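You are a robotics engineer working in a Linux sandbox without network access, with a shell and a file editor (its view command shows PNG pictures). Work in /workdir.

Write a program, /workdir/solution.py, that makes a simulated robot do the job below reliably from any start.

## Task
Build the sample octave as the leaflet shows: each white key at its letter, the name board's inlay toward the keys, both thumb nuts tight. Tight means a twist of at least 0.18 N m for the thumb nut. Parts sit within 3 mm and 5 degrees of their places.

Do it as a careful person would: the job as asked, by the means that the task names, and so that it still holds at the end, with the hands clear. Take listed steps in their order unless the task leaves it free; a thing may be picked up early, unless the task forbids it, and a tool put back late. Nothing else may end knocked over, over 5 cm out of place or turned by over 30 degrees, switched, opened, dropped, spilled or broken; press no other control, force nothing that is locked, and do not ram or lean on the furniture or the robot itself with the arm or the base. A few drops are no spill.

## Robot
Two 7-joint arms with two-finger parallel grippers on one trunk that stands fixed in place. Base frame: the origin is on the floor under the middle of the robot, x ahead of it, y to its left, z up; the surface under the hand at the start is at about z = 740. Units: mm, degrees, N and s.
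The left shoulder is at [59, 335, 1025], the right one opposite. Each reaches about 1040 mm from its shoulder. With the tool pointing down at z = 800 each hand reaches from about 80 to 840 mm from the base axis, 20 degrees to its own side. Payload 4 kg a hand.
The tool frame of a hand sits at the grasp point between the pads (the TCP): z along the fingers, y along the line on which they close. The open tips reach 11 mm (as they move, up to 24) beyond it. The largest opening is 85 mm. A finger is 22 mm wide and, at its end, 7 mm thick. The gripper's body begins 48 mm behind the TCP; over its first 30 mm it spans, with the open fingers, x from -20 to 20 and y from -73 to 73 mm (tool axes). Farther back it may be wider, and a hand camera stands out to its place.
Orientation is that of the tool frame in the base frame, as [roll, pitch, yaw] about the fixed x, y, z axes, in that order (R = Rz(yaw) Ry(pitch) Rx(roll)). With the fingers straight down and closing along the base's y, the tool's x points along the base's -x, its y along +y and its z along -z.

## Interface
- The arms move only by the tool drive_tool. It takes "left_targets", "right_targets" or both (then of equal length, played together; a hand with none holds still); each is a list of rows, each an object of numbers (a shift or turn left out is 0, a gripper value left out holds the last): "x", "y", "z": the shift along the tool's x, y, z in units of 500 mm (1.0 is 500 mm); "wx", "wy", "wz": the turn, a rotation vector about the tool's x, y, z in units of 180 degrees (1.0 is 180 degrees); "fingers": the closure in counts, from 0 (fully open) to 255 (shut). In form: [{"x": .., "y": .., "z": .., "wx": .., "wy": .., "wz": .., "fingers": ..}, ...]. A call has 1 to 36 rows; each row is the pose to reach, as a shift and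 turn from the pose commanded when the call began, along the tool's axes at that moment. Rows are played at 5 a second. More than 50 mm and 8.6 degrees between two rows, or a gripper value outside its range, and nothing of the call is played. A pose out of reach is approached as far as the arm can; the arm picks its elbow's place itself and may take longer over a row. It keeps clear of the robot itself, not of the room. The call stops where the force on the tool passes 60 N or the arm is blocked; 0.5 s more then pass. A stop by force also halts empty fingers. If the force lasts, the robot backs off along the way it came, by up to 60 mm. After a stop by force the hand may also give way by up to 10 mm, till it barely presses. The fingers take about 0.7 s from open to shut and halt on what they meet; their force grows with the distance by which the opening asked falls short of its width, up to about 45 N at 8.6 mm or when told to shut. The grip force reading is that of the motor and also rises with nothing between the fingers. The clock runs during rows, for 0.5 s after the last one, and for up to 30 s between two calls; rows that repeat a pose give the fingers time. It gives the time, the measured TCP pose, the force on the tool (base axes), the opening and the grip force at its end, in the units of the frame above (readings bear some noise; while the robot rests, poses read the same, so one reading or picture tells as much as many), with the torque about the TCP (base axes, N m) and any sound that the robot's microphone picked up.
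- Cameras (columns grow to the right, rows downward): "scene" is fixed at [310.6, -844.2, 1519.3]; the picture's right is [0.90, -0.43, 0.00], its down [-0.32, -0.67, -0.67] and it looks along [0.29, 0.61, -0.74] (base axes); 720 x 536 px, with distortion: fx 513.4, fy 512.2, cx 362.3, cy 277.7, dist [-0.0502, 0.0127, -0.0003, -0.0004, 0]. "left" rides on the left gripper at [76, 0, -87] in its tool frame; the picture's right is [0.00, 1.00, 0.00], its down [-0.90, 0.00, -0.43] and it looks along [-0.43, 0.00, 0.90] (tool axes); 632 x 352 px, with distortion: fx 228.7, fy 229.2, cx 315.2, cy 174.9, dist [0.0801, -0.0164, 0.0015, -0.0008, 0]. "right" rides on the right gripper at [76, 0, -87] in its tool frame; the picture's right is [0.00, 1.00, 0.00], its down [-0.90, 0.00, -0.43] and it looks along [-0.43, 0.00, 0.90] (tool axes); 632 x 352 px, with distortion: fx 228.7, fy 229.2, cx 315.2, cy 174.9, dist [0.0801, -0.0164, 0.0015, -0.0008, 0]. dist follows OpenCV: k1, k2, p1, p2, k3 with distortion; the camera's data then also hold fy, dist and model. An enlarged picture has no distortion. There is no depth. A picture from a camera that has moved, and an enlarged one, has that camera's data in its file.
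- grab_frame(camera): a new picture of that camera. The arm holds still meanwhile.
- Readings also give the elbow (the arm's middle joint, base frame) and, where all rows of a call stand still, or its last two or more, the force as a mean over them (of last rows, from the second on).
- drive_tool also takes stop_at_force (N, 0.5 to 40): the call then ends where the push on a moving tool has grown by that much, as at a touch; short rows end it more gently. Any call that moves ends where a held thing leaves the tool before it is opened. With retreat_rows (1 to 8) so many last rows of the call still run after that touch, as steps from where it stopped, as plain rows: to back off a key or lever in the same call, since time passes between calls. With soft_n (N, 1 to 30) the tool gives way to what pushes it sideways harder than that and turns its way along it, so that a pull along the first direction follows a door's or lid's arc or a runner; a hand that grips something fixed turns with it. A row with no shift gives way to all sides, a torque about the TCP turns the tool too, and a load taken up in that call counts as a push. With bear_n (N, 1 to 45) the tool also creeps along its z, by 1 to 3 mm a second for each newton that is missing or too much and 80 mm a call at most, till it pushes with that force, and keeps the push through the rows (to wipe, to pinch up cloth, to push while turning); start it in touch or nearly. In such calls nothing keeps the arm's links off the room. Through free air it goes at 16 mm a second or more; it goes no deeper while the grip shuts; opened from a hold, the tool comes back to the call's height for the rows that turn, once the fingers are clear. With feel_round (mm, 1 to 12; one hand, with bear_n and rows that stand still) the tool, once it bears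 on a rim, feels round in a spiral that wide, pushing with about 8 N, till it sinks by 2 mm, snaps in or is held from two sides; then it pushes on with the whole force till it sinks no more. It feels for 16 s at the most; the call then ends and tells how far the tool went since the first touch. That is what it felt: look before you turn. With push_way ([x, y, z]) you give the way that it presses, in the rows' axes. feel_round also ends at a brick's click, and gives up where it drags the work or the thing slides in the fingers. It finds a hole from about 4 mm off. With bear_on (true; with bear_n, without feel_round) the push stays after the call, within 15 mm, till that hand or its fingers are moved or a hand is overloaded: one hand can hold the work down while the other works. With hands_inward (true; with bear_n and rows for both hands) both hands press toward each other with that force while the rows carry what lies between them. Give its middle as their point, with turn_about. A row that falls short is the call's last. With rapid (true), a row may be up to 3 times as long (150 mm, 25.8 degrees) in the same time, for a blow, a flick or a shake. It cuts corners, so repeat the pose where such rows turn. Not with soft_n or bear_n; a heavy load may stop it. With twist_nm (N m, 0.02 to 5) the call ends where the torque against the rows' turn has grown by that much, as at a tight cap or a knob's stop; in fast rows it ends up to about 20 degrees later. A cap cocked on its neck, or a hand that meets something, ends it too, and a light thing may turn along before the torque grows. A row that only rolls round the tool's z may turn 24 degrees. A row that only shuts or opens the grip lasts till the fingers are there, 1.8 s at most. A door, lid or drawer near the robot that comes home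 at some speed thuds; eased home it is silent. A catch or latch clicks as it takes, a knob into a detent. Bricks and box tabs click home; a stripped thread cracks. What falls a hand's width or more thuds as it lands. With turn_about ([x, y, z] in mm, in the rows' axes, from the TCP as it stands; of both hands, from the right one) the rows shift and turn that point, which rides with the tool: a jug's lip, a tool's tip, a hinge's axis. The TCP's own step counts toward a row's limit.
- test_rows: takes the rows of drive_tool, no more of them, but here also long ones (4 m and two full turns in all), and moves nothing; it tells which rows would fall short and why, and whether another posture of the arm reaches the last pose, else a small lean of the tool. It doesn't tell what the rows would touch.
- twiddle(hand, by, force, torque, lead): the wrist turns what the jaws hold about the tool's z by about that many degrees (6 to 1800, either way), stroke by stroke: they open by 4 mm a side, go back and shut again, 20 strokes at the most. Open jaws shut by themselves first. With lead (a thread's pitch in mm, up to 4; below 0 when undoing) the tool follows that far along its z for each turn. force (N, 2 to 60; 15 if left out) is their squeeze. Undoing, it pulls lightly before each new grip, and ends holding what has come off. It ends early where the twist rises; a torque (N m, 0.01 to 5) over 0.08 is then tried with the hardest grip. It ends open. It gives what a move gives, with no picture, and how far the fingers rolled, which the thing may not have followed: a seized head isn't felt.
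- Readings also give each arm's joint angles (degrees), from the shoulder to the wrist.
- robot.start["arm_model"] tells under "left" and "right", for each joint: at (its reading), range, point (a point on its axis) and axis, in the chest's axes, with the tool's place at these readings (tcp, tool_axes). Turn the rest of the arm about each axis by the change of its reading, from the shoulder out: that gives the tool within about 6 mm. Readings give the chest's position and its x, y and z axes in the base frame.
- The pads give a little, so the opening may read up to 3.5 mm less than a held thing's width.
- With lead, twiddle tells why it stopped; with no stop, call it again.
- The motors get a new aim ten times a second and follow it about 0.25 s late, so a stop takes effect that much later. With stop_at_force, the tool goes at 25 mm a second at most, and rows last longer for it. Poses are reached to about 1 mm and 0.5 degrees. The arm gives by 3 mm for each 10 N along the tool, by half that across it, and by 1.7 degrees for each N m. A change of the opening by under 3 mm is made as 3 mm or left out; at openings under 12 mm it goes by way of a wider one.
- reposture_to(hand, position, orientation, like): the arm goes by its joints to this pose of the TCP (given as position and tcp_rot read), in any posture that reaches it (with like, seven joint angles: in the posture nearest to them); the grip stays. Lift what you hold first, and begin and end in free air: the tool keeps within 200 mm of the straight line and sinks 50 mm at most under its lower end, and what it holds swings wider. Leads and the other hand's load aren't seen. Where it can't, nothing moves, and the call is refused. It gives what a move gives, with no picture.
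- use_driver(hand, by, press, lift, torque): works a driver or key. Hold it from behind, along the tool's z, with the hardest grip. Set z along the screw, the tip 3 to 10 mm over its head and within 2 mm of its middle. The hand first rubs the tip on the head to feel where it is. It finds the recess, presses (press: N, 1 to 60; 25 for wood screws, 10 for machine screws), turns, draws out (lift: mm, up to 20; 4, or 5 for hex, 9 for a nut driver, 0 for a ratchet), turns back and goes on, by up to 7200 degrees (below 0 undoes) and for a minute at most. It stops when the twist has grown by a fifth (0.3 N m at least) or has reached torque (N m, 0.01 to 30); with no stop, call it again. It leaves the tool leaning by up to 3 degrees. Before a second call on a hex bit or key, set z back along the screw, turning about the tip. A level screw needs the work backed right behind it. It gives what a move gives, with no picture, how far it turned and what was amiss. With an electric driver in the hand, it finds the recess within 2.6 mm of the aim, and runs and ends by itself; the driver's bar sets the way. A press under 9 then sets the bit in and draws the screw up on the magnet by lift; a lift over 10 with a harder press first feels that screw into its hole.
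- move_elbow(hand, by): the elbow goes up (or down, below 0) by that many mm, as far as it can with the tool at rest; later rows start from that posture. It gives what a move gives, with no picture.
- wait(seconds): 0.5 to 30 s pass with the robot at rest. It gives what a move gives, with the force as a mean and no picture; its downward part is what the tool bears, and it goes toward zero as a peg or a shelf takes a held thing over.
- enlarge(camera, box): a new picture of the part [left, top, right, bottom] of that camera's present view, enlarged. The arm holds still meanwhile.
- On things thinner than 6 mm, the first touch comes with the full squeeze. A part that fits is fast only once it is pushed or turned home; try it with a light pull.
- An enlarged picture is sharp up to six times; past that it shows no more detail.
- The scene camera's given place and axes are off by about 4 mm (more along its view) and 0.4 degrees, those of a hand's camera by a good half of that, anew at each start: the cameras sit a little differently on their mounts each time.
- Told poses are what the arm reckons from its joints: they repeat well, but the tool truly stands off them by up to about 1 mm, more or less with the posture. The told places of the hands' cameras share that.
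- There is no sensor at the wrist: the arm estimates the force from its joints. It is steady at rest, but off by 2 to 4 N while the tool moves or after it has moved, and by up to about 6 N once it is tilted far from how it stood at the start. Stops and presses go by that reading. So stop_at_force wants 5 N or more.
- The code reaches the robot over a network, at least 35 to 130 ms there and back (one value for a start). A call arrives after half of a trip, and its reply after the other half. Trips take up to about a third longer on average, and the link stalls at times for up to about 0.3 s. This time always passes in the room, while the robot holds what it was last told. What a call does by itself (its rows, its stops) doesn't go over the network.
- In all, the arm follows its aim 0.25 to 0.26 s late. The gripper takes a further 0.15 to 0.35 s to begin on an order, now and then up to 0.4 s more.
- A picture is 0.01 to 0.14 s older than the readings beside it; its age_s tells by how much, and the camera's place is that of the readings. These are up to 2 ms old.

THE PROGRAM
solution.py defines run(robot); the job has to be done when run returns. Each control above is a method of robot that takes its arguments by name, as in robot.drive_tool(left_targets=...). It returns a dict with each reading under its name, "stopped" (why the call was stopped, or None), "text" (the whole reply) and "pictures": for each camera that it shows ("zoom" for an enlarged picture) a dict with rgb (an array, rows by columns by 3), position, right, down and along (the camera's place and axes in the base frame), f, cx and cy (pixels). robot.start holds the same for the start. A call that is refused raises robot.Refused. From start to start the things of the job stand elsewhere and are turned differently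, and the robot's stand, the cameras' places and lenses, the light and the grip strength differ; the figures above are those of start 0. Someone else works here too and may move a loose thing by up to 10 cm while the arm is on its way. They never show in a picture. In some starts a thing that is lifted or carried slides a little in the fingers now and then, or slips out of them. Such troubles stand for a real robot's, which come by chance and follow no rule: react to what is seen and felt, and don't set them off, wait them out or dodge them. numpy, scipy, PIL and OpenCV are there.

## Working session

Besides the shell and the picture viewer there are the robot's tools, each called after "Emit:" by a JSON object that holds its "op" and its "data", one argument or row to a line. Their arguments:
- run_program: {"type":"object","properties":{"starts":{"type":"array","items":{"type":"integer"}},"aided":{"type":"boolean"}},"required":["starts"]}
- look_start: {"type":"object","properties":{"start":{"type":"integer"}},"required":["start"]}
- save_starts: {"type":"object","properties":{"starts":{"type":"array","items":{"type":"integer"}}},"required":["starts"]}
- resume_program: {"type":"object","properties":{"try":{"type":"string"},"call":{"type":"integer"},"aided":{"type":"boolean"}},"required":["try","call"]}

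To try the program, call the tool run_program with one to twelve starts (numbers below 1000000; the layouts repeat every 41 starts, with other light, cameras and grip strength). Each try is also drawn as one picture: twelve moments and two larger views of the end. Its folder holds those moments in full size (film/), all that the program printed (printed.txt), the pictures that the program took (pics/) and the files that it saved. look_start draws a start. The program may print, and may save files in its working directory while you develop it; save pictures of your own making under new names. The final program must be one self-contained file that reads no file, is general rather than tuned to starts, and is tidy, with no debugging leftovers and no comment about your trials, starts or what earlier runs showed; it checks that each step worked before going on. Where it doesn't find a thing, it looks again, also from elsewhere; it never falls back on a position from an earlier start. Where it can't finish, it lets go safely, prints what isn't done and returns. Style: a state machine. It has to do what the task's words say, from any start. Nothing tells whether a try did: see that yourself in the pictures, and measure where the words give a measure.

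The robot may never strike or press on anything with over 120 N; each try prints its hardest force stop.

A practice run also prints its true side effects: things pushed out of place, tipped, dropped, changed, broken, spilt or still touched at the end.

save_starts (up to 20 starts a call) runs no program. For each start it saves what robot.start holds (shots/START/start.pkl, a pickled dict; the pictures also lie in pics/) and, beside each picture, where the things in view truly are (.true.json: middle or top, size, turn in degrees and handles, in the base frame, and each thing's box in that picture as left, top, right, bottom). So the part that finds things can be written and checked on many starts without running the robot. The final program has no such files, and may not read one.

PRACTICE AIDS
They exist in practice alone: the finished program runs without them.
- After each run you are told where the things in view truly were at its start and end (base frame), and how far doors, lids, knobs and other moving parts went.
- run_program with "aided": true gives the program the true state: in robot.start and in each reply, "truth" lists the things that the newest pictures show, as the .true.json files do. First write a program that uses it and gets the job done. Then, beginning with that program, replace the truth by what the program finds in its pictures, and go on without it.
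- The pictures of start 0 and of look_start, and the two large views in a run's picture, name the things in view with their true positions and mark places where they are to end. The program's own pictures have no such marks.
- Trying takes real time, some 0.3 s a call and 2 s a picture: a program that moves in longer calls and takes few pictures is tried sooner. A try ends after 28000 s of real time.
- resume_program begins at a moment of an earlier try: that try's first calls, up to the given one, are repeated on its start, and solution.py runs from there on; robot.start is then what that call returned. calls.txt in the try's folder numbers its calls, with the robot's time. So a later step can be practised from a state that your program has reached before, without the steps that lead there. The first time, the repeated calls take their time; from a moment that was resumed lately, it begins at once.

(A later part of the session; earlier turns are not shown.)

```bash
cd /workdir && cat src/i_job.py
```

```text
# --------------------------------------------------------------------------------------- job

class State(Enum):
    UNFOLD = auto()
    CALIBRATE = auto()
    SURVEY = auto()
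    CHOOSE = auto()
    APPROACH = auto()
    GRIP = auto()
    DRAW = auto()
    CARRY = auto()
    AIM = auto()
    LOWER = auto()
    SCREW = auto()
    RELEASE = auto()
    CHECK = auto()
    RECOVER = auto()
    FINISH = auto()
    DONE = auto()


PAD_VIEWS = ((500, 330), (540, 420), (580, 240))
SURVEY_ROWS = ((760, 42), (660, 25), (560, 12), (480, -6))
SURVEY_COLUMNS = {"left": (540, 370, 200, 30), "right": (-140, -310, -480, -650)}
SURVEY_SHIFTS = (0, 55, -55)
MOST_TRIES, MOST_SURVEYS, MOST_SEARCHES = 8, 30, 3
NUT_TORQUE, NUT_PITCH, LEAST_NUT_TURNS, MOST_TWIDDLES = 0.3, 1.0, 3.5, 7
SEATED = 6.5
MOST_MISSES = 2


class Job:
    """The state machine: each state is a method that returns the next state."""

    def __init__(self, robot):
        self.arms, self.bench = Arms(robot), Bench()
        self.planner = Planner(self.bench)
        self.transfer = None
        self.hold = None
        self.likeness = None
        self.target = None
        self.misses = 0
        self.surveys = 0
        self.searches = 0

    def run(self, state=State.UNFOLD):
        while state is not State.DONE:
            try:
                state = getattr(self, state.name.lower())()
            except Trouble as trouble:
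                print(f"{state.name.lower()}: {trouble}")
                state = State.FINISH if state is State.RECOVER else State.RECOVER

    # ---- helpers

    def go(self, hand, end, opening):
        """Takes an empty hand to a pose, over whatever is in the way."""
        wide = max(opening, self.arms.opening(hand))
        self.arms.move(hand, *self.planner.route(hand, self.arms.tool(hand), end, wide), opening=opening)

    def rest(self, hand):
        if np.linalg.norm((self.arms.tool(hand) - rest_pose(hand))[:3, 3]) > 30:
            self.go(hand, rest_pose(hand), 85)
        if self.arms.wound_up(hand):
            self.arms.unfold(hand)

    def look_over_table(self, shift):
        """Pictures of the whole table, both hands moving abreast."""
        views = []
        for row, (x, tilt) in enumerate(SURVEY_ROWS):
            for column in (0, 1, 2, 3) if row % 2 == 0 else (3, 2, 1, 0):
                routes = {}
                for hand in HANDS:
                    tool = attitude(0, tilt)
                    tool[:3, 3] = (x, SURVEY_COLUMNS[hand][column] + shift, 1120) - tool[:3, :3] @ CAMERA_PLACE
                    routes[hand] = [tool]
                self.arms.travel(routes, opening=85)
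                views += [self.arms.look(hand, FAR_VIEW) for hand in HANDS]
        return views

    def find_frame_in(self, view, *scene):
        """The frame's pose as this view shows it, errors of the view included."""
        frame = self.bench.frame
        seen = Body(frame.shape, frame.pose)
        scene = [*self.bench.bodies(frame, self.transfer.part), *scene]
        sweep(seen, [view], scene, {0: (6, 1.5), 1: (6, 1.5), 5: (1.5, 0.75)}, (170, 0, 0))
        if fit([seen], [view], scene, (3, 3, 1, 0.1, 0.1, 1), pivot=(170, 0, DECK)) < SHOWS_WELL:
            raise Trouble("the frame is not where it was")
        frame.pose = upright(*seen.pose[:2, 3], TABLE, yaw_of(seen.pose))
        return seen.pose

    def measure_hold(self, view):
        """Finds where the part lies in the fingers; it may have slid or swung in them."""
        part = self.transfer.part
        hold, shown = self.likeness.find(view)
        if shown < 0.15:
            raise Trouble(f"the {part.name} doesn't show in the hand")
        self.hold = hold
        return Body(part.shape, view.tool @ inverse(hold))

    def confirm(self, view, extent):
        """Fits the part to be taken; the more often a survey has found it, the less has to show."""
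        part = self.transfer.part
        if settle(part, [view], self.bench.bodies(), extent) < SHOWS_WELL - 0.04 * (part.tries - 1):
            raise Trouble(f"the {part.name} is not where it was")

    def holding(self):
        part, grip = self.transfer[:2]
        return abs(self.arms.opening(grip.hand) - part.kind.width) < 3.5

    # ---- states

    def unfold(self):
        for hand in reversed(HANDS):
            self.arms.unfold(hand)
        return State.CALIBRATE

    def calibrate(self):
        """Learns how each camera sits on its hand, from the finger pads in its picture."""
        for hand in HANDS:
            for x, y in PAD_VIEWS:
                self.arms.move(hand, pose((x, y * SIDE[hand], 1030)) @ attitude(0, 15), opening=85)
                if align_camera(self.arms.look(hand)):
                    break
        return State.SURVEY

    def survey(self):
        self.surveys += 1
        if self.surveys > MOST_SURVEYS:
            return State.FINISH
        views = self.look_over_table(SURVEY_SHIFTS[(self.surveys - 1) % len(SURVEY_SHIFTS)])
        for camera in self.arms.cameras.values():
            camera.gain = colour_gain([view for view in views if view.camera is camera])
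        first = self.bench.room is None
        self.searches += 1
        if not self.bench.find_frame(views):
            return State.SURVEY if self.searches < MOST_SEARCHES else State.FINISH
        if first:
            fit([self.bench.frame], views, [], ON_TABLE, cameras=list(self.arms.cameras.values()))
            self.bench.find_frame(views)
        self.bench.find_parts()
        if len(self.bench.loose()) < len(self.bench.to_do) and self.searches < MOST_SEARCHES:
            return State.SURVEY
        return State.CHOOSE

    def choose(self):
        if not self.bench.to_do or self.bench.to_do[0].tries >= MOST_TRIES:
            return State.FINISH
        part = self.bench.to_do[0]
        if part.pose is None:
            return State.SURVEY if self.searches < MOST_SEARCHES else State.FINISH
        frame = self.bench.frame
        self.transfer = None if self.bench.built or frame.tries >= MOST_TRIES else self.planner.frame_transfer()
        (frame if self.transfer else part).tries += 1
        self.transfer = self.transfer or self.planner.next_transfer(part)
        if self.transfer is None:
            print(f"choose: there is no way to take the {part.name}")
            return State.SURVEY if self.searches < MOST_SEARCHES else State.FINISH
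        self.misses = self.searches = 0
        return State.APPROACH

    def approach(self):
        """Hovers over the part and makes sure that it and its neighbours are where they were."""
        part, grip = self.transfer[:2]
        for hand in HANDS:
            if hand != grip.hand or self.arms.wound_up(hand):
                self.rest(hand)
        self.go(grip.hand, raised(part.pose @ grip.tool, HOVER), grip.opening)
        view = self.arms.look(grip.hand)
        self.confirm(view, 6)
        return State.CHOOSE if part.kind is NATURAL and self.bench.reread(part, view) else State.GRIP

    def grip(self):
        part, grip = self.transfer[:2]
        if self.arms.feel(grip.hand, part.pose @ grip.tool, 8) > 2.5:
            raise Trouble(f"the hand met something on its way to the {part.name}")
        self.arms.set_fingers(grip.hand, 0)
        if self.transfer.drawn and self.arms.opening(grip.hand) > part.kind.width - 3.5:
            return State.DRAW
        if not self.holding():
            raise Trouble(f"the fingers did not close on the {part.name}")
        view = self.arms.look(grip.hand)
        self.confirm(view, 2)
        self.likeness = Likeness(part, view, moved(grip.tool, (0, 0, fingertip(part.kind.width) - 5)))
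        self.hold = self.likeness.hold
        return State.CARRY

    def draw(self):
        """Slides the frame, or a part that is too far out to be lifted, over the table."""
        part, grip, target = self.transfer[:3]
        start = self.arms.tool(grip.hand)
        self.arms.drive({grip.hand: way(grip.hand, start, target @ inverse(part.pose) @ start, 0.25)})
        drawn = self.arms.tool(grip.hand) @ inverse(start) @ part.pose
        part.pose = upright(*drawn[:2, 3], part.pose[2, 3], yaw_of(drawn))
        if part is not self.bench.frame:
            return State.RECOVER
        self.arms.set_fingers(grip.hand, grip.opening)
        self.arms.move(grip.hand, lifted(grip.hand, self.arms.tool(grip.hand), 110), pace=0.6)
        self.find_frame_in(self.arms.look(grip.hand))
        return State.CHOOSE

    def hover_over(self, target):
        """The tool's pose with the part just clear of all that lies round its target."""
        part, obstacles = self.transfer.part, self.bench.boxes(self.transfer.part)
        heights = np.arange(110, 9, -2.0)
        clear = [clearance(Body(part.shape, raised(target, height)).boxes(), obstacles) > 6.5 for height in heights]
        return raised(target @ self.hold, heights[max(np.argmin([*clear, False]) - 1, 0)])

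    def carry(self):
        part, grip, target = self.transfer[:3]
        start = raised(self.arms.tool(grip.hand), 20)
        route = self.planner.route(grip.hand, start, self.hover_over(target), part.kind.width, part, self.hold)
        self.arms.move(grip.hand, start, pace=0.25)
        self.arms.move(grip.hand, *route, pace=0.7)
        if not self.holding():
            raise Trouble(f"the {part.name} left the fingers")
        return State.AIM

    def aim(self):
        """Measures the held part and the frame in one picture, and lines the part up."""
        part, grip, target, seat = self.transfer[:4]
        for _ in range(3):
            view, tool = self.arms.look(grip.hand), self.arms.tool(grip.hand)
            held = self.measure_hold(view)
            if seat is not None:
                target = self.find_frame_in(view, held) @ seat
            self.target = target @ self.hold
            hover = self.hover_over(target)
            self.arms.move(grip.hand, hover, pace=0.4)
            change = inverse(tool) @ hover
            if np.linalg.norm(change[:3, 3]) < 6 and np.linalg.norm(turn_of(change)) < 1.5:
                break
        return State.LOWER

    def lower(self):
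        part, grip, _, seat, release = self.transfer[:5]
        start = self.arms.tool(grip.hand)
        if part.kind is NUT and seat is not None:
            self.arms.feel(grip.hand, self.target, 6)
            return State.SCREW
        short = self.arms.feel(grip.hand, raised(self.target, release - (0 if release else 2)), 8)
        if not self.holding():
            raise Trouble(f"the {part.name} left the fingers")
        if short < 5:
            return State.RELEASE
        self.misses += 1
        self.arms.move(grip.hand, start, pace=0.3)
        if self.misses == MOST_MISSES:
            raise Trouble(f"the {part.name} doesn't go home")
        return State.AIM

    def screw(self):
        """Runs the nut down its stud; one that is tight too soon sits askew and is run off again."""
        part, grip = self.transfer[:2]
        rolled = 0.0
        for _ in range(MOST_TWIDDLES):
            reply = self.arms.call("twiddle", hand=grip.hand, by=1500, force=20, torque=NUT_TORQUE, lead=NUT_PITCH)
            rolled += abs(reply["fingers rolled"])
            if "rose to the torque" in reply["text"]:
                break
        else:
            raise Trouble(f"the {part.name} doesn't get tight")
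        if rolled > 360 * LEAST_NUT_TURNS:
            return State.RELEASE
        self.arms.call("twiddle", hand=grip.hand, by=-min(rolled + 360, 1800), force=45, lead=-NUT_PITCH)
        self.arms.set_fingers(grip.hand, 0)
        raise Trouble(f"the {part.name} got tight too soon")

    def release(self):
        part, grip, target, seat = self.transfer[:4]
        self.arms.set_fingers(grip.hand, grip.opening if seat is None else part.kind.width + 4)
        self.hold, part.pose = None, target if seat is None else self.bench.frame.pose @ seat
        self.arms.move(grip.hand, raised(self.arms.tool(grip.hand), HOVER), pace=0.4)
        if seat is not None:
            return State.CHECK
        return State.RECOVER if self.misses else State.CHOOSE

    def check(self):
        """Looks at the part from the side, where a part that sits too high shows out of line."""
        part, grip, _, seat = self.transfer[:4]
        middle = moved(part.pose, part.shape.middle)
        corners = np.vstack([part.shape.low, part.shape.high])
        yaw = 0 if part.kind is NUT else heading(grip.hand, part.pose @ grip.tool)[0]
        tools = (viewpoint(grip.hand, middle, 230, yaw, roll * SIDE[grip.hand]) for roll in (-24, 24, -12, 12, 0))
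        for tool in [tool for tool in tools if tool is not None][:3]:
            self.go(grip.hand, tool, 85)
            view = self.arms.look(grip.hand)
            part.pose = place = self.find_frame_in(view, part) @ seat
            sweep(part, [view], self.bench.bodies(), {2: (14, 1.5), 4: (4, 0.5)})
            shown = fit([part], [view], self.bench.bodies(), (1, 0.2, 4, 0.2, 2, 0.1))
            error = np.linalg.norm(moved(part.pose, corners) - moved(place, corners), axis=1).max()
            if shown > SHOWS_WELL and error < SEATED:
                if part.kind is BOARD and inlay_side(part, [view], self.bench.bodies()) < -0.2:
                    part.pose = place @ upright(0, 0, 0, 180)
                else:
                    self.bench.build_on(part, seat)
                return State.CHOOSE
        if shown < SHOWS_WELL:
            raise Trouble(f"the {part.name} doesn't show in its place")
        print(f"check: the {part.name} is {error:.0f} mm off its seat")
        return State.CHOOSE

    def recover(self):
        """Sets down what the hand still holds, or else gets the hand clear for a new survey."""
        if self.transfer is None:
            return State.SURVEY
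        part, grip = self.transfer[:2]
        if self.hold is not None and self.holding():
            if self.transfer.seat is not None:
                part.pose, self.misses = self.arms.tool(grip.hand) @ inverse(self.hold), 1
                self.transfer = self.planner.put_back(part, grip._replace(tool=self.hold))
                return State.CARRY
            self.arms.feel(grip.hand, self.transfer.target @ self.hold, 8)
        self.hold = None
        self.arms.set_fingers(grip.hand, max(grip.opening, self.arms.opening(grip.hand)))
        tool = self.arms.tool(grip.hand)
        self.arms.move(grip.hand, *(lifted(grip.hand, tool, height) for height in (HOVER, 2 * HOVER)), pace=0.4)
        self.rest(grip.hand)
        self.transfer = None
        return State.SURVEY

    def finish(self):
        for hand in HANDS if self.bench.frame.pose is not None else ():
            try:
                self.rest(hand)
            except Trouble as trouble:
                print(f"finish: {trouble}")
        if self.bench.to_do:
            print("Not done:", ", ".join(part.name for part in self.bench.to_do))
        else:
            print("The octave is built.")
        return State.DONE


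def run(robot):
    Job(robot).run()
```

```bash
cd /workdir && cat src/d_vision.py
```

```text
# ------------------------------------------------------------------------------------ vision

SHOWS_WELL = 0.45
BLACK, BRASS, BROWN = (PAINTS.index(paint) for paint in ("black", "brass", "brown"))
PADS_FROM_CAMERA = (0, 29, 115)
CAMERA_SLACK = (0.01, 0.01, 0.01, 0.03, 0.03, 0.03)


class Camera:
    """What has been learnt of a hand camera: its pose on the tool and its colour gain."""

    def __init__(self):
        self.mount = None
        self.gain = np.ones(3)


class View:
    """A picture without distortion, with its camera and the hand that bears it and shows in it."""

    def __init__(self, picture, camera, hand):
        self.image = cv2.GaussianBlur(np.asarray(picture["rgb"], np.float32), (0, 0), 0.7)
        self.camera, self.hand, self.tool = camera, hand, hand.pose
        self.focal = float(picture["f"])
        self.centre = np.array([picture["cx"], picture["cy"]], float)
        if camera.mount is None:
            axes = Rotation.from_matrix(np.transpose([picture["right"], picture["down"], picture["along"]]))
            camera.mount = inverse(self.tool) @ pose(picture["position"], axes.as_rotvec(degrees=True))

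    @property
    def pose(self):
        return self.tool @ self.camera.mount

    def project(self, points):
        local = moved(inverse(self.pose), points)
        return self.centre + self.focal * local[..., :2] / np.maximum(local[..., 2:], 1e-3)

    def rays(self, pixels):
        local = np.concatenate([(pixels - self.centre) / self.focal, np.ones((len(pixels), 1))], 1)
        return unit(local @ self.pose[:3, :3].T)

    def shows(self, pixels, border=3):
        return ((pixels > border) & (pixels < np.array(self.image.shape[1::-1]) - 1 - border)).all(-1)

    def colours(self, pixels):
        """The colours, freed of the camera's cast, at an array of rows by columns of pixels."""
        spots = np.clip(pixels, -9, 9999).astype(np.float32)
        found = cv2.remap(self.image, spots, None, cv2.INTER_LINEAR, borderMode=cv2.BORDER_REPLICATE)
        return found / self.camera.gain.astype(np.float32)

    def cast(self, bodies, rays):
        """For each ray the distance to what it should meet, its paint and its colour.

        Black lacquer mirrors the table when it is seen at a glancing angle.
        """
        origin = self.pose[:3, 3]
        distance = (TABLE - origin[2]) / np.minimum(rays[:, 2], -1e-6)
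        paint, normal = np.full(len(rays), PAINTS.index("table")), np.tile([0.0, 0, 1], (len(rays), 1))
        for body in (*bodies, self.hand):
            axes = body.pose[:3, :3]
            far, its_paint, its_normal = body.shape.cast(moved(inverse(body.pose), origin), rays @ axes)
            nearer = far < distance
            distance[nearer], paint[nearer] = far[nearer], its_paint[nearer]
            normal[nearer] = its_normal[nearer] @ axes.T
        colour = np.array(list(COLOURS.values()))[paint] * (0.4 + 0.6 * np.clip(normal[:, 2:], 0, 1))
        gloss = (paint == BLACK) * (1 - abs((rays * normal).sum(1))) ** 3
        return distance, paint, colour + gloss[:, None] * (COLOURS["table"] - colour)


class Outline:
    """The stations of a body's edges that a view should show, and the colour step across each."""

    def __init__(self, body, view, scene):
        self.body, self.view = body, view
        stations, eye = body.shape.stations, view.pose[:3, 3]
        sight = moved(inverse(body.pose), eye) - stations[:, 0]
        front = np.einsum("nfk,nk->nf", stations[:, 2:], sight) > 0
        crease = (stations[:, 2] * stations[:, 3]).sum(1) < 0.7
        usable = (front[:, 0] != front[:, 1]) | (front.all(1) & crease)
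        self.index = np.flatnonzero(usable & view.shows(view.project(moved(body.pose, stations[:, 0])), 5))
        points, pixels, across = self.locate()
        rays = view.rays(np.vstack([pixels, pixels - 1.2 * across, pixels + 1.2 * across]))
        others = [other for other in scene if other is not body]
        distance, paint, colour = (np.split(values, 3) for values in view.cast([body, *others], rays))
        step = colour[2] - colour[1]
        keep = ((distance[0] > np.linalg.norm(points - eye, axis=1) - 0.7)
                & (paint[1] > 0) & (paint[2] > 0) & (np.linalg.norm(step, axis=1) > 50))
        self.index, self.step, self.level = self.index[keep], step[keep], (colour[1] + colour[2]).sum(1)[keep]
        self.glossy = ((paint[1] != paint[2]) & np.isin(paint[1:], (BLACK, BRASS)).any(0))[keep]

    def locate(self):
        """The stations in the room and in the picture, and a pace across each edge.

        The pace is a pixel, or more from so near that the errors of the model would show.
        """
        stations = self.body.shape.stations[self.index]
        points = moved(self.body.pose, stations[:, 0])
        pixels = self.view.project(points)
        along = unit(self.view.project(moved(self.body.pose, stations[:, 0] + 0.1 * stations[:, 1])) - pixels)
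        pace = np.hypot(1, 0.5 * self.view.focal / np.linalg.norm(points - self.view.pose[:3, 3], axis=1))
        return points, pixels, along[:, ::-1] * (1, -1) * pace[:, None]

    def rise(self, before, after, which):
        """The share of its step that each station shows, in a shadow too; gloss may show any colour."""
        step, light = self.step[which], np.clip((before + after).sum(2) / self.level[which], 0.6, 1)
        share = np.einsum("pnk,nk->pn", after - before, step) / (step ** 2).sum(1) / light
        contrast = np.linalg.norm(np.log((after + 20) / (before + 20)), axis=2) / 1.8
        return np.where(self.glossy[which], np.maximum(share, contrast), share)

    def match(self, radius):
        """How many paces across each edge the picture shows its step, and how surely."""
        _, pixels, across = self.locate()
        shifts = np.arange(-radius - 1.5, radius + 1.6, 0.5)
        line, along = pixels + shifts[:, None, None] * across, across[:, ::-1] * (1, -1)
        profile = sum(self.view.colours(line + k * along) for k in (-1, 0, 1)) / 3
        rise = self.rise(profile[:-4], profile[4:], slice(None)).T
        before, here, after, shifts = rise[:, :-2], rise[:, 1:-1], rise[:, 2:], shifts[3:-3]
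        peaks = np.where((here >= before) & (here > after), np.clip(here, 0, 0.7), 0)
        best = (np.arange(len(pixels)), (peaks * np.exp(-(shifts / radius) ** 2)).argmax(1))
        bend = np.minimum(before[best] - 2 * here[best] + after[best], -1e-6)
        offset = shifts[best[1]] + np.clip(0.25 * (before[best] - after[best]) / bend, -0.25, 0.25)
        return offset, np.clip(peaks[best] / 0.25 - 0.4, 0, 1)

    def support(self, poses):
        """For each of many poses of the body, the sum of the steps shown at its stations."""
        every = slice(None, None, 1 + len(self.index) // 250)
        margin, stations = 2.1 * self.locate()[2][every], self.body.shape.stations[self.index[every], 0]
        pixels = self.view.project(stations @ poses[:, :3, :3].transpose(0, 2, 1) + poses[:, None, :3, 3])
        rise = self.rise(self.view.colours(pixels - margin), self.view.colours(pixels + margin), every)
        return np.clip(rise, -0.2, 0.6).sum(1) * every.step

    def slopes(self, frame):
        """How the stations move across their edges with a small motion in the axes of `frame`."""
        points, _, across = self.locate()
        camera, across = self.view.pose, across / (across ** 2).sum(1, keepdims=True)
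        local = moved(inverse(camera), points)
        inward = -(across * local[:, :2]).sum(1, keepdims=True) / local[:, 2:]
        gradient = np.hstack([across, inward]) * self.view.focal / local[:, 2:]
        gradient = gradient @ camera[:3, :3].T @ frame[:3, :3]
        return np.hstack([gradient, np.radians(np.cross(moved(inverse(frame), points), gradient))])


def outlines(bodies, views, scene):
    found = (Outline(body, view, scene) for body in bodies for view in views)
    return [outline for outline in found if len(outline.index) > 3]


def pose_grid(where, ranges, pivot):
    """Motions in a body's axes, and the poses that they give. Ranges: (extent, step) by freedom."""
    axes = [np.arange(-extent, extent + step / 2, step) for extent, step in
            (ranges.get(freedom, (0, 1)) for freedom in range(6))]
    grid = np.array(list(itertools.product(*axes)), float)
    motions = np.tile(np.eye(4), (len(grid), 1, 1))
    motions[:, :3, :3] = Rotation.from_rotvec(grid[:, 3:], degrees=True).as_matrix()
    motions[:, :3, 3] = grid[:, :3] + pivot - motions[:, :3, :3] @ np.asarray(pivot, float)
    return grid, where @ motions


def sweep(body, views, scene, ranges, pivot=(0, 0, 0)):
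    """Moves the body to the pose of a grid that shows best."""
    seen = outlines([body], views, scene)
    if seen:
        poses = pose_grid(body.pose, ranges, pivot)[1]
        body.pose = poses[sum(outline.support(poses) for outline in seen).argmax()]


def fit(bodies, views, scene, slack, radii=(5, 3, 2, 2), pivot=(0, 0, 0), cameras=()):
    """Fits the poses of bodies, and the mounts of `cameras`, to the edges in the views.

    `slack` tells how far a pose may be expected to change along and about the body's own axes.
    Returns the share of the expected edges that show, lengthwise or crosswise, whichever is less.
    """
    owners = [*bodies, *cameras]
    stiffness = 1 / np.concatenate([slack] * len(bodies) + [CAMERA_SLACK] * len(cameras)) ** 2
    change, hinge, pads = np.zeros(len(stiffness)), pose(pivot), pose(PADS_FROM_CAMERA)
    for number, radius in enumerate(radii):
        if number % 2 == 0:
            seen = outlines(bodies, views, scene)
        if not seen:
            return 0.0
        rows, offsets, trust = [], [], []
        for outline in seen:
            slopes = np.zeros((len(outline.index), len(owners), 6))
            slopes[:, owners.index(outline.body)] = outline.slopes(outline.body.pose @ hinge)
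            if outline.view.camera in cameras:
                slopes[:, owners.index(outline.view.camera)] = -outline.slopes(outline.view.pose @ pads)
            offset, sure = outline.match(radius)
            rows.append(slopes.reshape(len(slopes), -1))
            offsets.append(offset)
            trust.append(sure)
        rows, offsets, trust = np.vstack(rows), np.concatenate(offsets), np.concatenate(trust)
        step = np.zeros(len(change))
        for scale in (radius, radius / 2, radius / 3, radius / 3):
            weight = trust / (1 + ((offsets - rows @ step) / scale) ** 2)
            step = np.linalg.solve(rows.T @ (weight[:, None] * rows) + np.diag(stiffness),
                                   rows.T @ (weight * offsets) - stiffness * change)
        change += step
        for owner, motion in zip(owners, step.reshape(-1, 2, 3)):
            if owner in cameras:
                owner.mount = owner.mount @ pads @ pose(*motion) @ inverse(pads)
            else:
                owner.pose = owner.pose @ hinge @ pose(*motion) @ inverse(hinge)
    shown = trust / (1 + ((offsets - rows @ step) / 1.5) ** 6)
    lengthwise = np.concatenate([abs(one.body.shape.stations[one.index, 1, 0]) > 0.7 for one in seen])
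    return float(min(shown.mean(), *((shown[part].sum() + 2) / (part.sum() + 2) for part in (lengthwise, ~lengthwise))))


def align_camera(view):
    """Shifts the camera's mount until the finger pads show where they are, if they show well."""
    pads = view.hand
    sweep(pads, [view], [], {0: (8, 1), 1: (6, 1), 2: (9, 1)})
    if fit([pads], [view], [], (4, 4, 4, 0.01, 0.01, 0.01)) < SHOWS_WELL:
        return False
    view.camera.mount = inverse(pads.pose) @ view.pose
    return True


def edge_field(view):
    """The direction of the edge at each pixel, as a doubled angle that fades with it, and its power."""
    level = np.log(view.image + 25)
    right, down = (cv2.Sobel(level, cv2.CV_32F, *order, scale=1 / 8) for order in ((1, 0), (0, 1)))
    power = (right ** 2 + down ** 2).sum(2)
    field = np.dstack([(right ** 2 - down ** 2).sum(2), 2 * (right * down).sum(2)])
    return field / (power + 0.08 ** 2)[..., None], power


class Likeness:
    """The edges that show on a part just gripped; they tell later how it has slid in the fingers."""

    def __init__(self, body, view, pinch):
        self.hold, self.pinch = inverse(body.pose) @ view.tool, pinch
        field, power = edge_field(view)
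        crests = [power >= cv2.dilate(power, np.ones(size)) for size in ((1, 3), (3, 1))]
        crests[0][::2] = False
        strong = np.where(field[..., 0] > 0, *crests) & (np.linalg.norm(field, axis=2) > 0.4)
        pixels, eye = np.argwhere(strong)[:, ::-1], view.pose[:3, 3]

        def around(thing, margin):
            """What the rays through and round the pixels meet on a body."""
            return map(np.array, zip(*(
                thing.shape.cast(moved(inverse(thing.pose), eye), view.rays(pixels + shift) @ thing.pose[:3, :3])
                for shift in margin * np.array([(0, 0), (1, 0), (-1, 0), (0, 1), (0, -1)]))))

        distance, to_hand = next(around(body, 2)).min(0), next(around(view.hand, 4)).min(0)
        _, paints, normals = around(body, 4)
        highlight = (paints == BLACK).all(0) & (normals == normals[0]).all((0, 2))
        on = view.shows(pixels) & ~highlight & (distance + 40 < np.minimum(to_hand, 400))
        self.points = moved(inverse(body.pose), eye + view.rays(pixels[on]) * distance[on, None])
        self.directions = unit(field[pixels[on, 1], pixels[on, 0]])
        crosswise = self.directions[:, 0] < 0
        self.weights = np.where(crosswise, 0.65 / max(crosswise.sum(), 1), 0.35 / max((~crosswise).sum(), 1))

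    def shown(self, view, field, poses):
        """For each of many poses of the part, the share of its edges that the view shows."""
        pixels = view.project(self.points @ poses[:, :3, :3].transpose(0, 2, 1) + poses[:, None, :3, 3])
        found = cv2.remap(field, np.float32(pixels), None, cv2.INTER_LINEAR)
        return np.clip(np.einsum("pnk,nk->pn", found, self.directions), 0, 1) @ self.weights

    def find(self, view):
        """The hold that suits the view best; no slide, or one straight down, is the likelier."""
        field, unmoved = edge_field(view)[0], view.tool @ inverse(self.hold)
        best, slide = unmoved, np.zeros(6)
        for ranges in ({0: (16, 1), 2: (18, 1.5), 4: (20, 2)}, {0: (1, 0.25), 2: (1.5, 0.5), 4: (2, 0.5)}):
            grid, poses = pose_grid(best, ranges, self.pinch)
            shown = np.concatenate([self.shown(view, field, some) for some in np.array_split(poses, 20)])
            doubt = np.sqrt(abs(slide + grid)) @ (0.06, 0, 0.02, 0, 0.06, 0) + 0.03 * np.maximum(slide + grid, 0)[:, 2]
            choice = (shown - doubt).argmax()
            best, slide = poses[choice], slide + grid[choice]
        return inverse(best) @ view.tool, shown[choice]
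```

```bash
cd /workdir && cat src/e_chart.py src/f_bench.py
```

```text
# ----------------------------------------------------------------------------------- finding

ON_TABLE = (5, 5, 0.01, 0.001, 0.001, 2)
LEAST_RATING = 0.2
LEAFLET_LEAN = 20


def tint(colours):
    """Colours as two hues and a brightness, on scales that suit the changes of the light."""
    red, green, blue = np.moveaxis(np.log(np.asarray(colours, np.float32) + 12), -1, 0)
    return np.stack([(red - green) / 0.085, (blue - green) / 0.13, (red + green + blue) / 0.8], -1)


def paint_shares(view):
    """For each paint, how likely each pixel is to show it, from 0 to 255."""
    samples = [(paint, COLOURS[paint]) for paint in ("table", "white", "wood", "black", "brass", "brown", "felt")]
    samples += [("table", (60, 80, 65)), ("black", (18, 20, 18)), ("black", (24, 37, 30)),
                ("black", (40, 38, 26)), ("black", (85, 85, 88)), ("black", (140, 140, 148)),
                ("brass", (255, 240, 120)), ("brass", (150, 105, 25)), ("brown", (65, 42, 32)),
                ("hole", (85, 76, 50))]
    tints = tint(view.image / view.camera.gain)
    likely = {}
    for paint, colour in samples:
        likely[paint] = np.maximum(likely.get(paint, 0), np.exp(-0.5 * ((tints - tint(colour)) ** 2).sum(-1)))
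    total = sum(likely.values()) + 0.01
    return {paint: np.uint8(255 * value / total) for paint, value in likely.items()}


def colour_gain(views):
    """The cast of a camera, from the green of the table in its views."""
    pixels = np.vstack([view.image[::4, ::4].reshape(-1, 3) for view in views])
    green = pixels[(pixels[:, 1] > 1.08 * pixels[:, [0, 2]].max(1)) & (pixels[:, 1] > 40)]
    return np.median(green, 0) / COLOURS["table"] if len(green) > 500 else np.ones(3)


@lru_cache(maxsize=None)
def stencil(shape):
    """Points on either side of a shape and points on its top, each as (paint, height, offset)."""
    offsets = np.random.default_rng(0).uniform(-shape.size / 2 - 8, shape.size / 2 + 8, (4000, 3))
    spots = (shape.middle + offsets) * (1, 1, 0)
    eye = np.array([0, 0, 1e5])
    distance, paint, _ = shape.cast(eye, unit(spots - eye))
    outside = np.maximum(shape.low[:, :2] - spots[:, None, :2], spots[:, None, :2] - shape.high[:, :2]).max(2)
    beside, rim = abs(outside.min(1) - 5.5) < 2.5, 24 * (shape.high[outside.argmin(1), 2] // 24)
    groups = [[("table", rim[k], offsets[k, :2]) for k in np.flatnonzero(beside & half)[:100]]
              for half in (offsets[:, 1] > 0, offsets[:, 1] < 0)]
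    for index in np.unique(paint[paint > 0]):
        on = np.flatnonzero(paint == index)
        if len(on) > 0.06 * np.count_nonzero(paint):
            groups.append([(PAINTS[index], 8 * round((eye[2] - distance[k]) / 8), offsets[k, :2]) for k in on[:200]])
    return groups


class Chart:
    """The table seen from above, pieced together from views, in square cells."""

    CELL = 2.0
    CORNER = np.array([0.0, -1100.0])
    SIZE = (650, 1100)

    def __init__(self, views):
        self.views, self.shares, self.weights, self.layers = views, [], [], {}
        for view in views:
            rows, columns = view.image.shape[:2]
            pixels = np.stack(np.meshgrid(np.arange(2, columns, 4.0), np.arange(2, rows, 4.0)), -1)
            rays = view.rays(pixels.reshape(-1, 2))
            weight = np.maximum(-rays[:, 2], 0) ** 10 * (view.cast([], rays)[1] > 0)
            weight = cv2.erode(np.float32(weight).reshape(pixels.shape[:2]), np.ones((5, 5)))
            self.weights.append(cv2.resize(weight, (columns, rows)))
            self.shares.append(paint_shares(view))
        self.taken = np.zeros(self.SIZE, np.uint8)

    def cells(self, points):
        return np.clip(np.rint((points - self.CORNER) / self.CELL).astype(int), 0, np.array(self.SIZE) - 1)

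    def layer(self, paint, height):
        """How surely each cell shows that paint at that height; the table counts if any view shows it."""
        if (paint, height) not in self.layers:
            best, total, weights = np.zeros((3, *self.SIZE), np.float32)
            plane = np.array([[0, self.CELL, self.CORNER[0]], [self.CELL, 0, self.CORNER[1]],
                              [0, 0, TABLE + height], [0, 0, 1]])
            for view, shares, weight in zip(self.views, self.shares, self.weights):
                lens = np.array([[view.focal, 0, view.centre[0]], [0, view.focal, view.centre[1]], [0, 0, 1]])
                shown, weight = (cv2.warpPerspective(image, lens @ inverse(view.pose)[:3] @ plane, self.SIZE[::-1],
                                                     flags=cv2.INTER_LINEAR | cv2.WARP_INVERSE_MAP)
                                 for image in (shares[paint], weight))
                np.maximum(best, shown * (weight > 1e-4), out=best)
                total += shown * weight
                weights += weight
            self.layers[paint, height] = (best if paint == "table" else total / (weights + 1e-6)) / 255
        return self.layers[paint, height]

    def take(self, body):
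        """Marks the cells under a known body, so that nothing else is found there."""
        for solid in body.shape.solids:
            corners = self.cells(moved(body.pose, np.vstack([solid.lower, solid.upper]))[:, :2])
            cv2.fillConvexPoly(self.taken, cv2.convexHull(np.int32(corners[:, ::-1])), 1)

    def scores(self, shape, spots, yaw, count):
        """How well the shape, turned by yaw, fits with its middle at each spot, by `count` points a group."""
        axes, start = upright(0, 0, 0, yaw)[:2, :2], self.cells(spots) @ (self.SIZE[1], 1)
        bare, free, means = self.layer("table", 0).ravel(), 1 - self.taken.ravel(), []
        for group in stencil(shape):
            total = 0
            for paint, height, point in group[:count]:
                cell = start + np.rint(axes @ point / self.CELL).astype(int) @ (self.SIZE[1], 1)
                value = self.layer(paint, height).take(cell, mode="clip")
                vacant, table = free.take(cell, mode="clip"), bare.take(cell, mode="clip")
                if paint == "table":
                    value = np.maximum(np.maximum(0.85 * value, table), 0.6 * (1 - vacant))
                else:
                    value = (0.2 + 0.8 * value) * (1 - table) * vacant
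                total = total + value
            means.append(total / len(group[:count]))
        means = [np.sqrt(means[0] * means[1]), *means[2:]]
        return np.prod(means, 0) ** (1 / len(means))

    def candidates(self, shape, count):
        """The best few places for an upright shape, as (score, pose), no two on the same spot."""
        size = shape.size
        stride = int(np.clip(size[1] / 12, 2, 4))
        paint, height, _ = min((point for group in stencil(shape)[2:] for point in group),
                               key=lambda point: np.linalg.norm(point[2]))
        likely = cv2.dilate(self.layer(paint, height), np.ones((2 * stride - 1,) * 2)) * (1 - self.taken)
        spots = np.argwhere(likely[::stride, ::stride] > 0.25) * stride * self.CELL + self.CORNER
        if not len(spots):
            return []
        step = 360 / round(size[0] / 2) if size[0] > 1.2 * size[1] else 360
        yaws = np.arange(0, 360, step)
        rough = np.array([self.scores(shape, spots, yaw, 16) for yaw in yaws])
        best, found = rough.max(0), []
        while len(found) < count and best.max() > 0.2:
            spot, yaw = spots[best.argmax()], yaws[rough[:, best.argmax()].argmax()]
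            axes = upright(0, 0, 0, yaw)[:2, :2]
            around = np.mgrid[-size[0] / 8 - 2:size[0] / 8 + 3:2, -4:5:2].reshape(2, -1).T @ axes.T + spot
            turns = yaw + np.array([0, -0.5, 0.5, -1, 1]) * min(step, 4)
            fine = np.array([self.scores(shape, around, turn, 200) for turn in turns])
            turn, place = np.unravel_index(fine.argmax(), fine.shape)
            cell = self.cells(around[place]) * self.CELL + self.CORNER
            found.append((float(fine.max()), upright(*cell, TABLE, turns[turn]) @ pose(-shape.middle * (1, 1, 0))))
            best[(abs((spots - spot) @ axes) < size[:2] / 2 + (0, 6)).all(1)] = 0
        return sorted(found, key=lambda item: -item[0])

    def find(self, shape, count, scene, earlier=(), either_way=False):
        """Up to `count` bodies of this shape that stand on the table, the best shown first.

        The `earlier` places of such bodies are tried as well as those that the chart suggests.
        """
        rated = []
        again = [(self.scores(shape, moved(place, shape.middle)[None, :2], yaw_of(place), 200)[0], place)
                 for place in earlier]
        for score, place in self.candidates(shape, count + 3) + again:
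            trials = [Body(shape, place @ upright(0, 0, 0, yaw)) for yaw in (0, 180)[:1 + either_way]]
            shown = [settle(body, self.views, scene, 12) for body in trials]
            if max(shown) < 0.6 and score > 0.45:
                shown = [settle(body, self.views, scene, 40) for body in trials]
            rated.append((score * max(shown), trials[int(np.argmax(shown))]))
        found = []
        for rating, body in sorted(rated, key=lambda item: -item[0]):
            if rating > LEAST_RATING and len(found) < count and all(
                    clearance(body.boxes(), other.boxes()) > -3 for other in found):
                found.append(body)
                self.take(body)
        return found

    def room(self):
        """The cells of the table that bear nothing but known bodies and lie well off its edges."""
        known = cv2.dilate(self.taken, np.ones((13, 13), np.uint8))
        clear = cv2.medianBlur(np.uint8(self.layer("table", 0) > 0.5) | known, 5)
        return cv2.erode(clear, np.ones((13, 13), np.uint8))

    def leaflets(self):
        """A tall box for each large white sheet that stands on the table."""
        white = (self.layer("white", 0) + self.layer("black", 0) > 0.5) & (self.layer("table", 0) < 0.5)
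        white = cv2.morphologyEx(np.uint8(white) & (1 - self.taken), cv2.MORPH_CLOSE, np.ones((5, 5)))
        count, labels = cv2.connectedComponents(cv2.morphologyEx(white, cv2.MORPH_OPEN, np.ones((21, 21))))
        found = []
        for label in range(1, count):
            if self.layer("white", 0)[labels == label].mean() > 0.2:
                cells = np.argwhere(labels == label)
                (x, y), size, yaw = cv2.minAreaRect(np.float32(cells * self.CELL + self.CORNER))
                length, width = np.array(size) / 2 - LEAFLET_LEAN
                found.append(Body(Shape([box(-length, length, -width, width, 0, 300, "unknown")]),
                                  upright(x, y, TABLE, yaw)))
        return found


def settle(body, views, scene, extent):
    """Fits a body that stands on the table within `extent` of its pose; returns how well it shows."""
    sweep(body, views, scene, {0: (extent, 2), 1: (min(extent, 6), 2), 5: (2, 1) if extent < 20 else (9, 1.5)})
    return fit([body], views, scene, ON_TABLE)


ROUND_BACK = [(2, 4), (-0.8, 4.1), (-3, 2.8), (-3.8, 0), (-3, -2.8), (-0.8, -4.1), (2, -4)]
STROKES = {
    "A": [[(-3.8, -4.6), (0, 4.3), (3.8, -4.6)], [(-2.5, -1.9), (2.5, -1.9)]],
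    "B": [[(-3.4, 0.2), (1.5, 0.2), (3.3, 2.2), (1.8, 4.2), (-3.4, 4.2), (-3.4, -4.2), (2, -4.2),
           (3.7, -2), (1.5, 0.2)]],
    "C": [[(3.6, 2.4), *ROUND_BACK, (3.6, -2.4)]],
    "D": [[(-3.4, 4.2), (1, 4.1), (3.1, 2.5), (3.7, 0), (3.1, -2.5), (1, -4.1), (-3.4, -4.2), (-3.4, 4.2)]],
    "E": [[(3.8, 4.5), (-3.3, 4.5), (-3.3, -4.5), (3.8, -4.5)], [(-3.3, 0), (3.4, 0)]],
    "F": [[(3.8, 5), (-3.2, 5), (-3.2, -5.4)], [(-3.2, -0.3), (3.6, -0.3)]],
    "G": [[(3.4, 2.6), *ROUND_BACK, (3.7, -2.8), (3.7, -0.4), (0.6, -0.4)]],
}


def patches(body, views, middle, half_length, half_width):
    """The brightness of a level patch on a body, four samples a mm, from the two best views."""
    x, y = np.meshgrid(np.arange(half_length, -half_length, -0.25),
                       np.arange(half_width, -half_width, -0.25), indexing="ij")
    points, centre = moved(body.pose, np.dstack([x, y, 0 * x]) + middle), moved(body.pose, middle)
    clear = [view for view in views if view.shows(view.project(centre), 12)
             and view.cast([], unit(centre - view.pose[:3, 3])[None])[1][0] > 0]
    clear.sort(key=lambda view: np.linalg.norm(view.pose[:2, 3] - centre[:2]))
    return [view.colours(view.project(points)).mean(2) for view in clear[:2]]


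def groove_side(block, views):
    """Above 0 if the block's groove opens to its y: there its top is broken, opposite it is smooth."""
    votes = 0.0
    for patch in patches(block, views, (70, 0, 87.6), 12, 16):
        steps = abs(np.log(patch[6:] + 20) - np.log(patch[:-6] + 20))
        votes += np.log((steps[:, :20].mean() + 0.01) / (steps[:, -20:].mean() + 0.01))
    return votes


def inlay_side(board, views, scene):
    """Above 0 if the inlay is on the side of the board's y: there it outshines the wood beside it."""
    votes = 0.0
    for view in views:
        slant = unit(moved(inverse(board.pose), view.pose[:3, 3]))[1]
        pixels = view.project(moved(board.pose, [(x, 3.8 * np.sign(slant), 25) for x in (-24, 0, 24)]))
        if view.shows(pixels).all() and np.isin(view.cast(scene, view.rays(pixels))[1], (BROWN, BRASS)).all():
            left, middle, right = np.log(view.colours(pixels[None])[0, :, 1] + 10)
            votes += slant * np.clip((middle - max(left, right)) / 0.2 - 1, -1, 1)
    return votes


def letter_scores(key, views):
    """How much the letter on a white key, and the side that its head stands out to, suit each name."""
    letters, heads = patches(key, views, (57, 0, 24.2), 11, 6), patches(key, views, (-152, 0, 25.7), 15, 22)
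    scores = np.zeros(len(LETTERS))
    for index, letter in enumerate(LETTERS):
        glyph = np.ones((56, 38), np.float32)
        cv2.polylines(glyph, [np.int32(np.array(line) * (4, -4) + (19, 28)) for line in STROKES[letter]], False, 0, 6)
        glyph = cv2.GaussianBlur(glyph, (0, 0), 2.5)
        scores[index] += max((cv2.matchTemplate(patch, glyph, cv2.TM_CCOEFF_NORMED).max() for patch in letters),
                             default=0)
        head = abs(np.arange(22, -22, -0.25) - head_offset(letter)) < 11.2
        scores[index] += max((np.corrcoef(patch.mean(0), head)[0, 1] for patch in heads), default=0)
    return scores


# ------------------------------------------------------------------------------------- bench

def assign(found, parts, scores):
    """Gives each part the pose of the body found that suits it, by a row of scores for each body."""
    for row, column in zip(*linear_sum_assignment(-np.reshape(scores, (len(found), len(parts))))):
        parts[column].pose = found[row].pose


class Bench:
    """What is known of the table: the frame with all that is built on it, and the loose things."""

    def __init__(self):
        self.frame = Part("frame", FRAME, frame_shape(), [])
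        self.to_do = kit()
        self.built = []
        self.stand = None
        self.leaflets = []
        self.chart = None
        self.room = None

    def loose(self):
        return [part for part in self.to_do if part.pose is not None]

    def bodies(self, *without):
        known = [self.frame, *self.loose(), self.stand, *self.leaflets]
        return [body for body in known if body is not None and body not in without]

    def boxes(self, *without):
        return np.vstack([body.boxes() for body in self.bodies(*without)])

    def has_room(self, body):
        """Whether the table lies under all of the body, free of unknown things."""
        low, high = body.shape.low.min(0), body.shape.high.max(0)
        x, y = np.meshgrid(np.linspace(low[0], high[0], 9), np.linspace(low[1], high[1], 3))
        cells = self.chart.cells(moved(body.pose, np.stack([x, y, 0 * x], -1))[..., :2])
        return bool(self.room[cells[..., 0], cells[..., 1]].all())

    def build_on(self, part, seat):
        self.to_do.remove(part)
        self.built.append((part, seat))
        self.frame.shape = joined(self.frame.shape, part.shape, seat)

    def find_frame(self, views):
        self.chart = Chart(views)
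        found = self.chart.find(self.frame.shape, 1, [], [] if self.frame.pose is None else [self.frame.pose])
        for body in found:
            self.frame.pose = body.pose
        return bool(found)

    def find_parts(self):
        """Finds anew all that is still to be built in; what doesn't show is left without a pose."""
        earlier = [(part.kind, upright(*part.pose[:2, 3], TABLE, yaw_of(part.pose))) for part in self.loose()]
        self.stand, self.leaflets = None, []
        for part in self.to_do:
            part.pose = None
        finders = {NATURAL: self.find_naturals, BLOCK: self.find_blocks, BOARD: self.find_board}
        for kind in (NATURAL, SHARP, RAIL, BLOCK, SLIP, BOARD, NUT):
            parts = [part for part in self.to_do if part.kind is kind]
            if parts:
                finders.get(kind, self.find_alike)(parts, [place for its_kind, place in earlier if its_kind is kind])
        self.leaflets = self.chart.leaflets()
        self.room = self.chart.room()

    def find_alike(self, parts, earlier):
        for part, body in zip(parts, self.chart.find(parts[0].shape, len(parts), self.bodies(), earlier)):
            part.pose = body.pose

    def find_naturals(self, parts, earlier):
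        found = self.chart.find(natural_shape(), len(parts), self.bodies(), earlier)
        columns = [LETTERS.index(part.name[-1]) for part in parts]
        assign(found, parts, [letter_scores(body, self.chart.views)[columns] for body in found])

    def reread(self, key, view):
        """Whether a close view shows another key's letter on it; the two then trade their poses."""
        scores = dict(zip(LETTERS, letter_scores(key, [view])))
        for other in self.to_do:
            if other.name == f"key {max(scores, key=scores.get)}" and scores[other.name[-1]] > scores[key.name[-1]] + 0.15:
                key.pose, other.pose = other.pose, key.pose
                return True
        return False

    def find_blocks(self, parts, earlier):
        """The blocks differ only in the side of their grooves, which face the keys."""
        found = self.chart.find(parts[0].shape, len(parts), self.bodies(), earlier, either_way=True)
        inward = -np.sign([part.seats[0][1, 3] for part in parts])
        assign(found, parts, [groove_side(body, self.chart.views) * inward for body in found])

    def find_board(self, parts, earlier):
        """The name board stands in its stand or on the table; its inlay tells its front."""
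        board, stand = parts[0], stand_shape()
        in_stand = joined(stand, board.shape, upright(0, 0, STAND_FLOOR))
        for body in self.chart.find(in_stand, 1, self.bodies(), earlier):
            self.stand, board.pose = Body(stand, body.pose), raised(body.pose, STAND_FLOOR)
        if board.pose is None:
            self.find_alike(parts, earlier)
        if board.pose is not None and inlay_side(board, self.chart.views, self.bodies()) < 0:
            board.pose = board.pose @ upright(0, 0, 0, 180)
```

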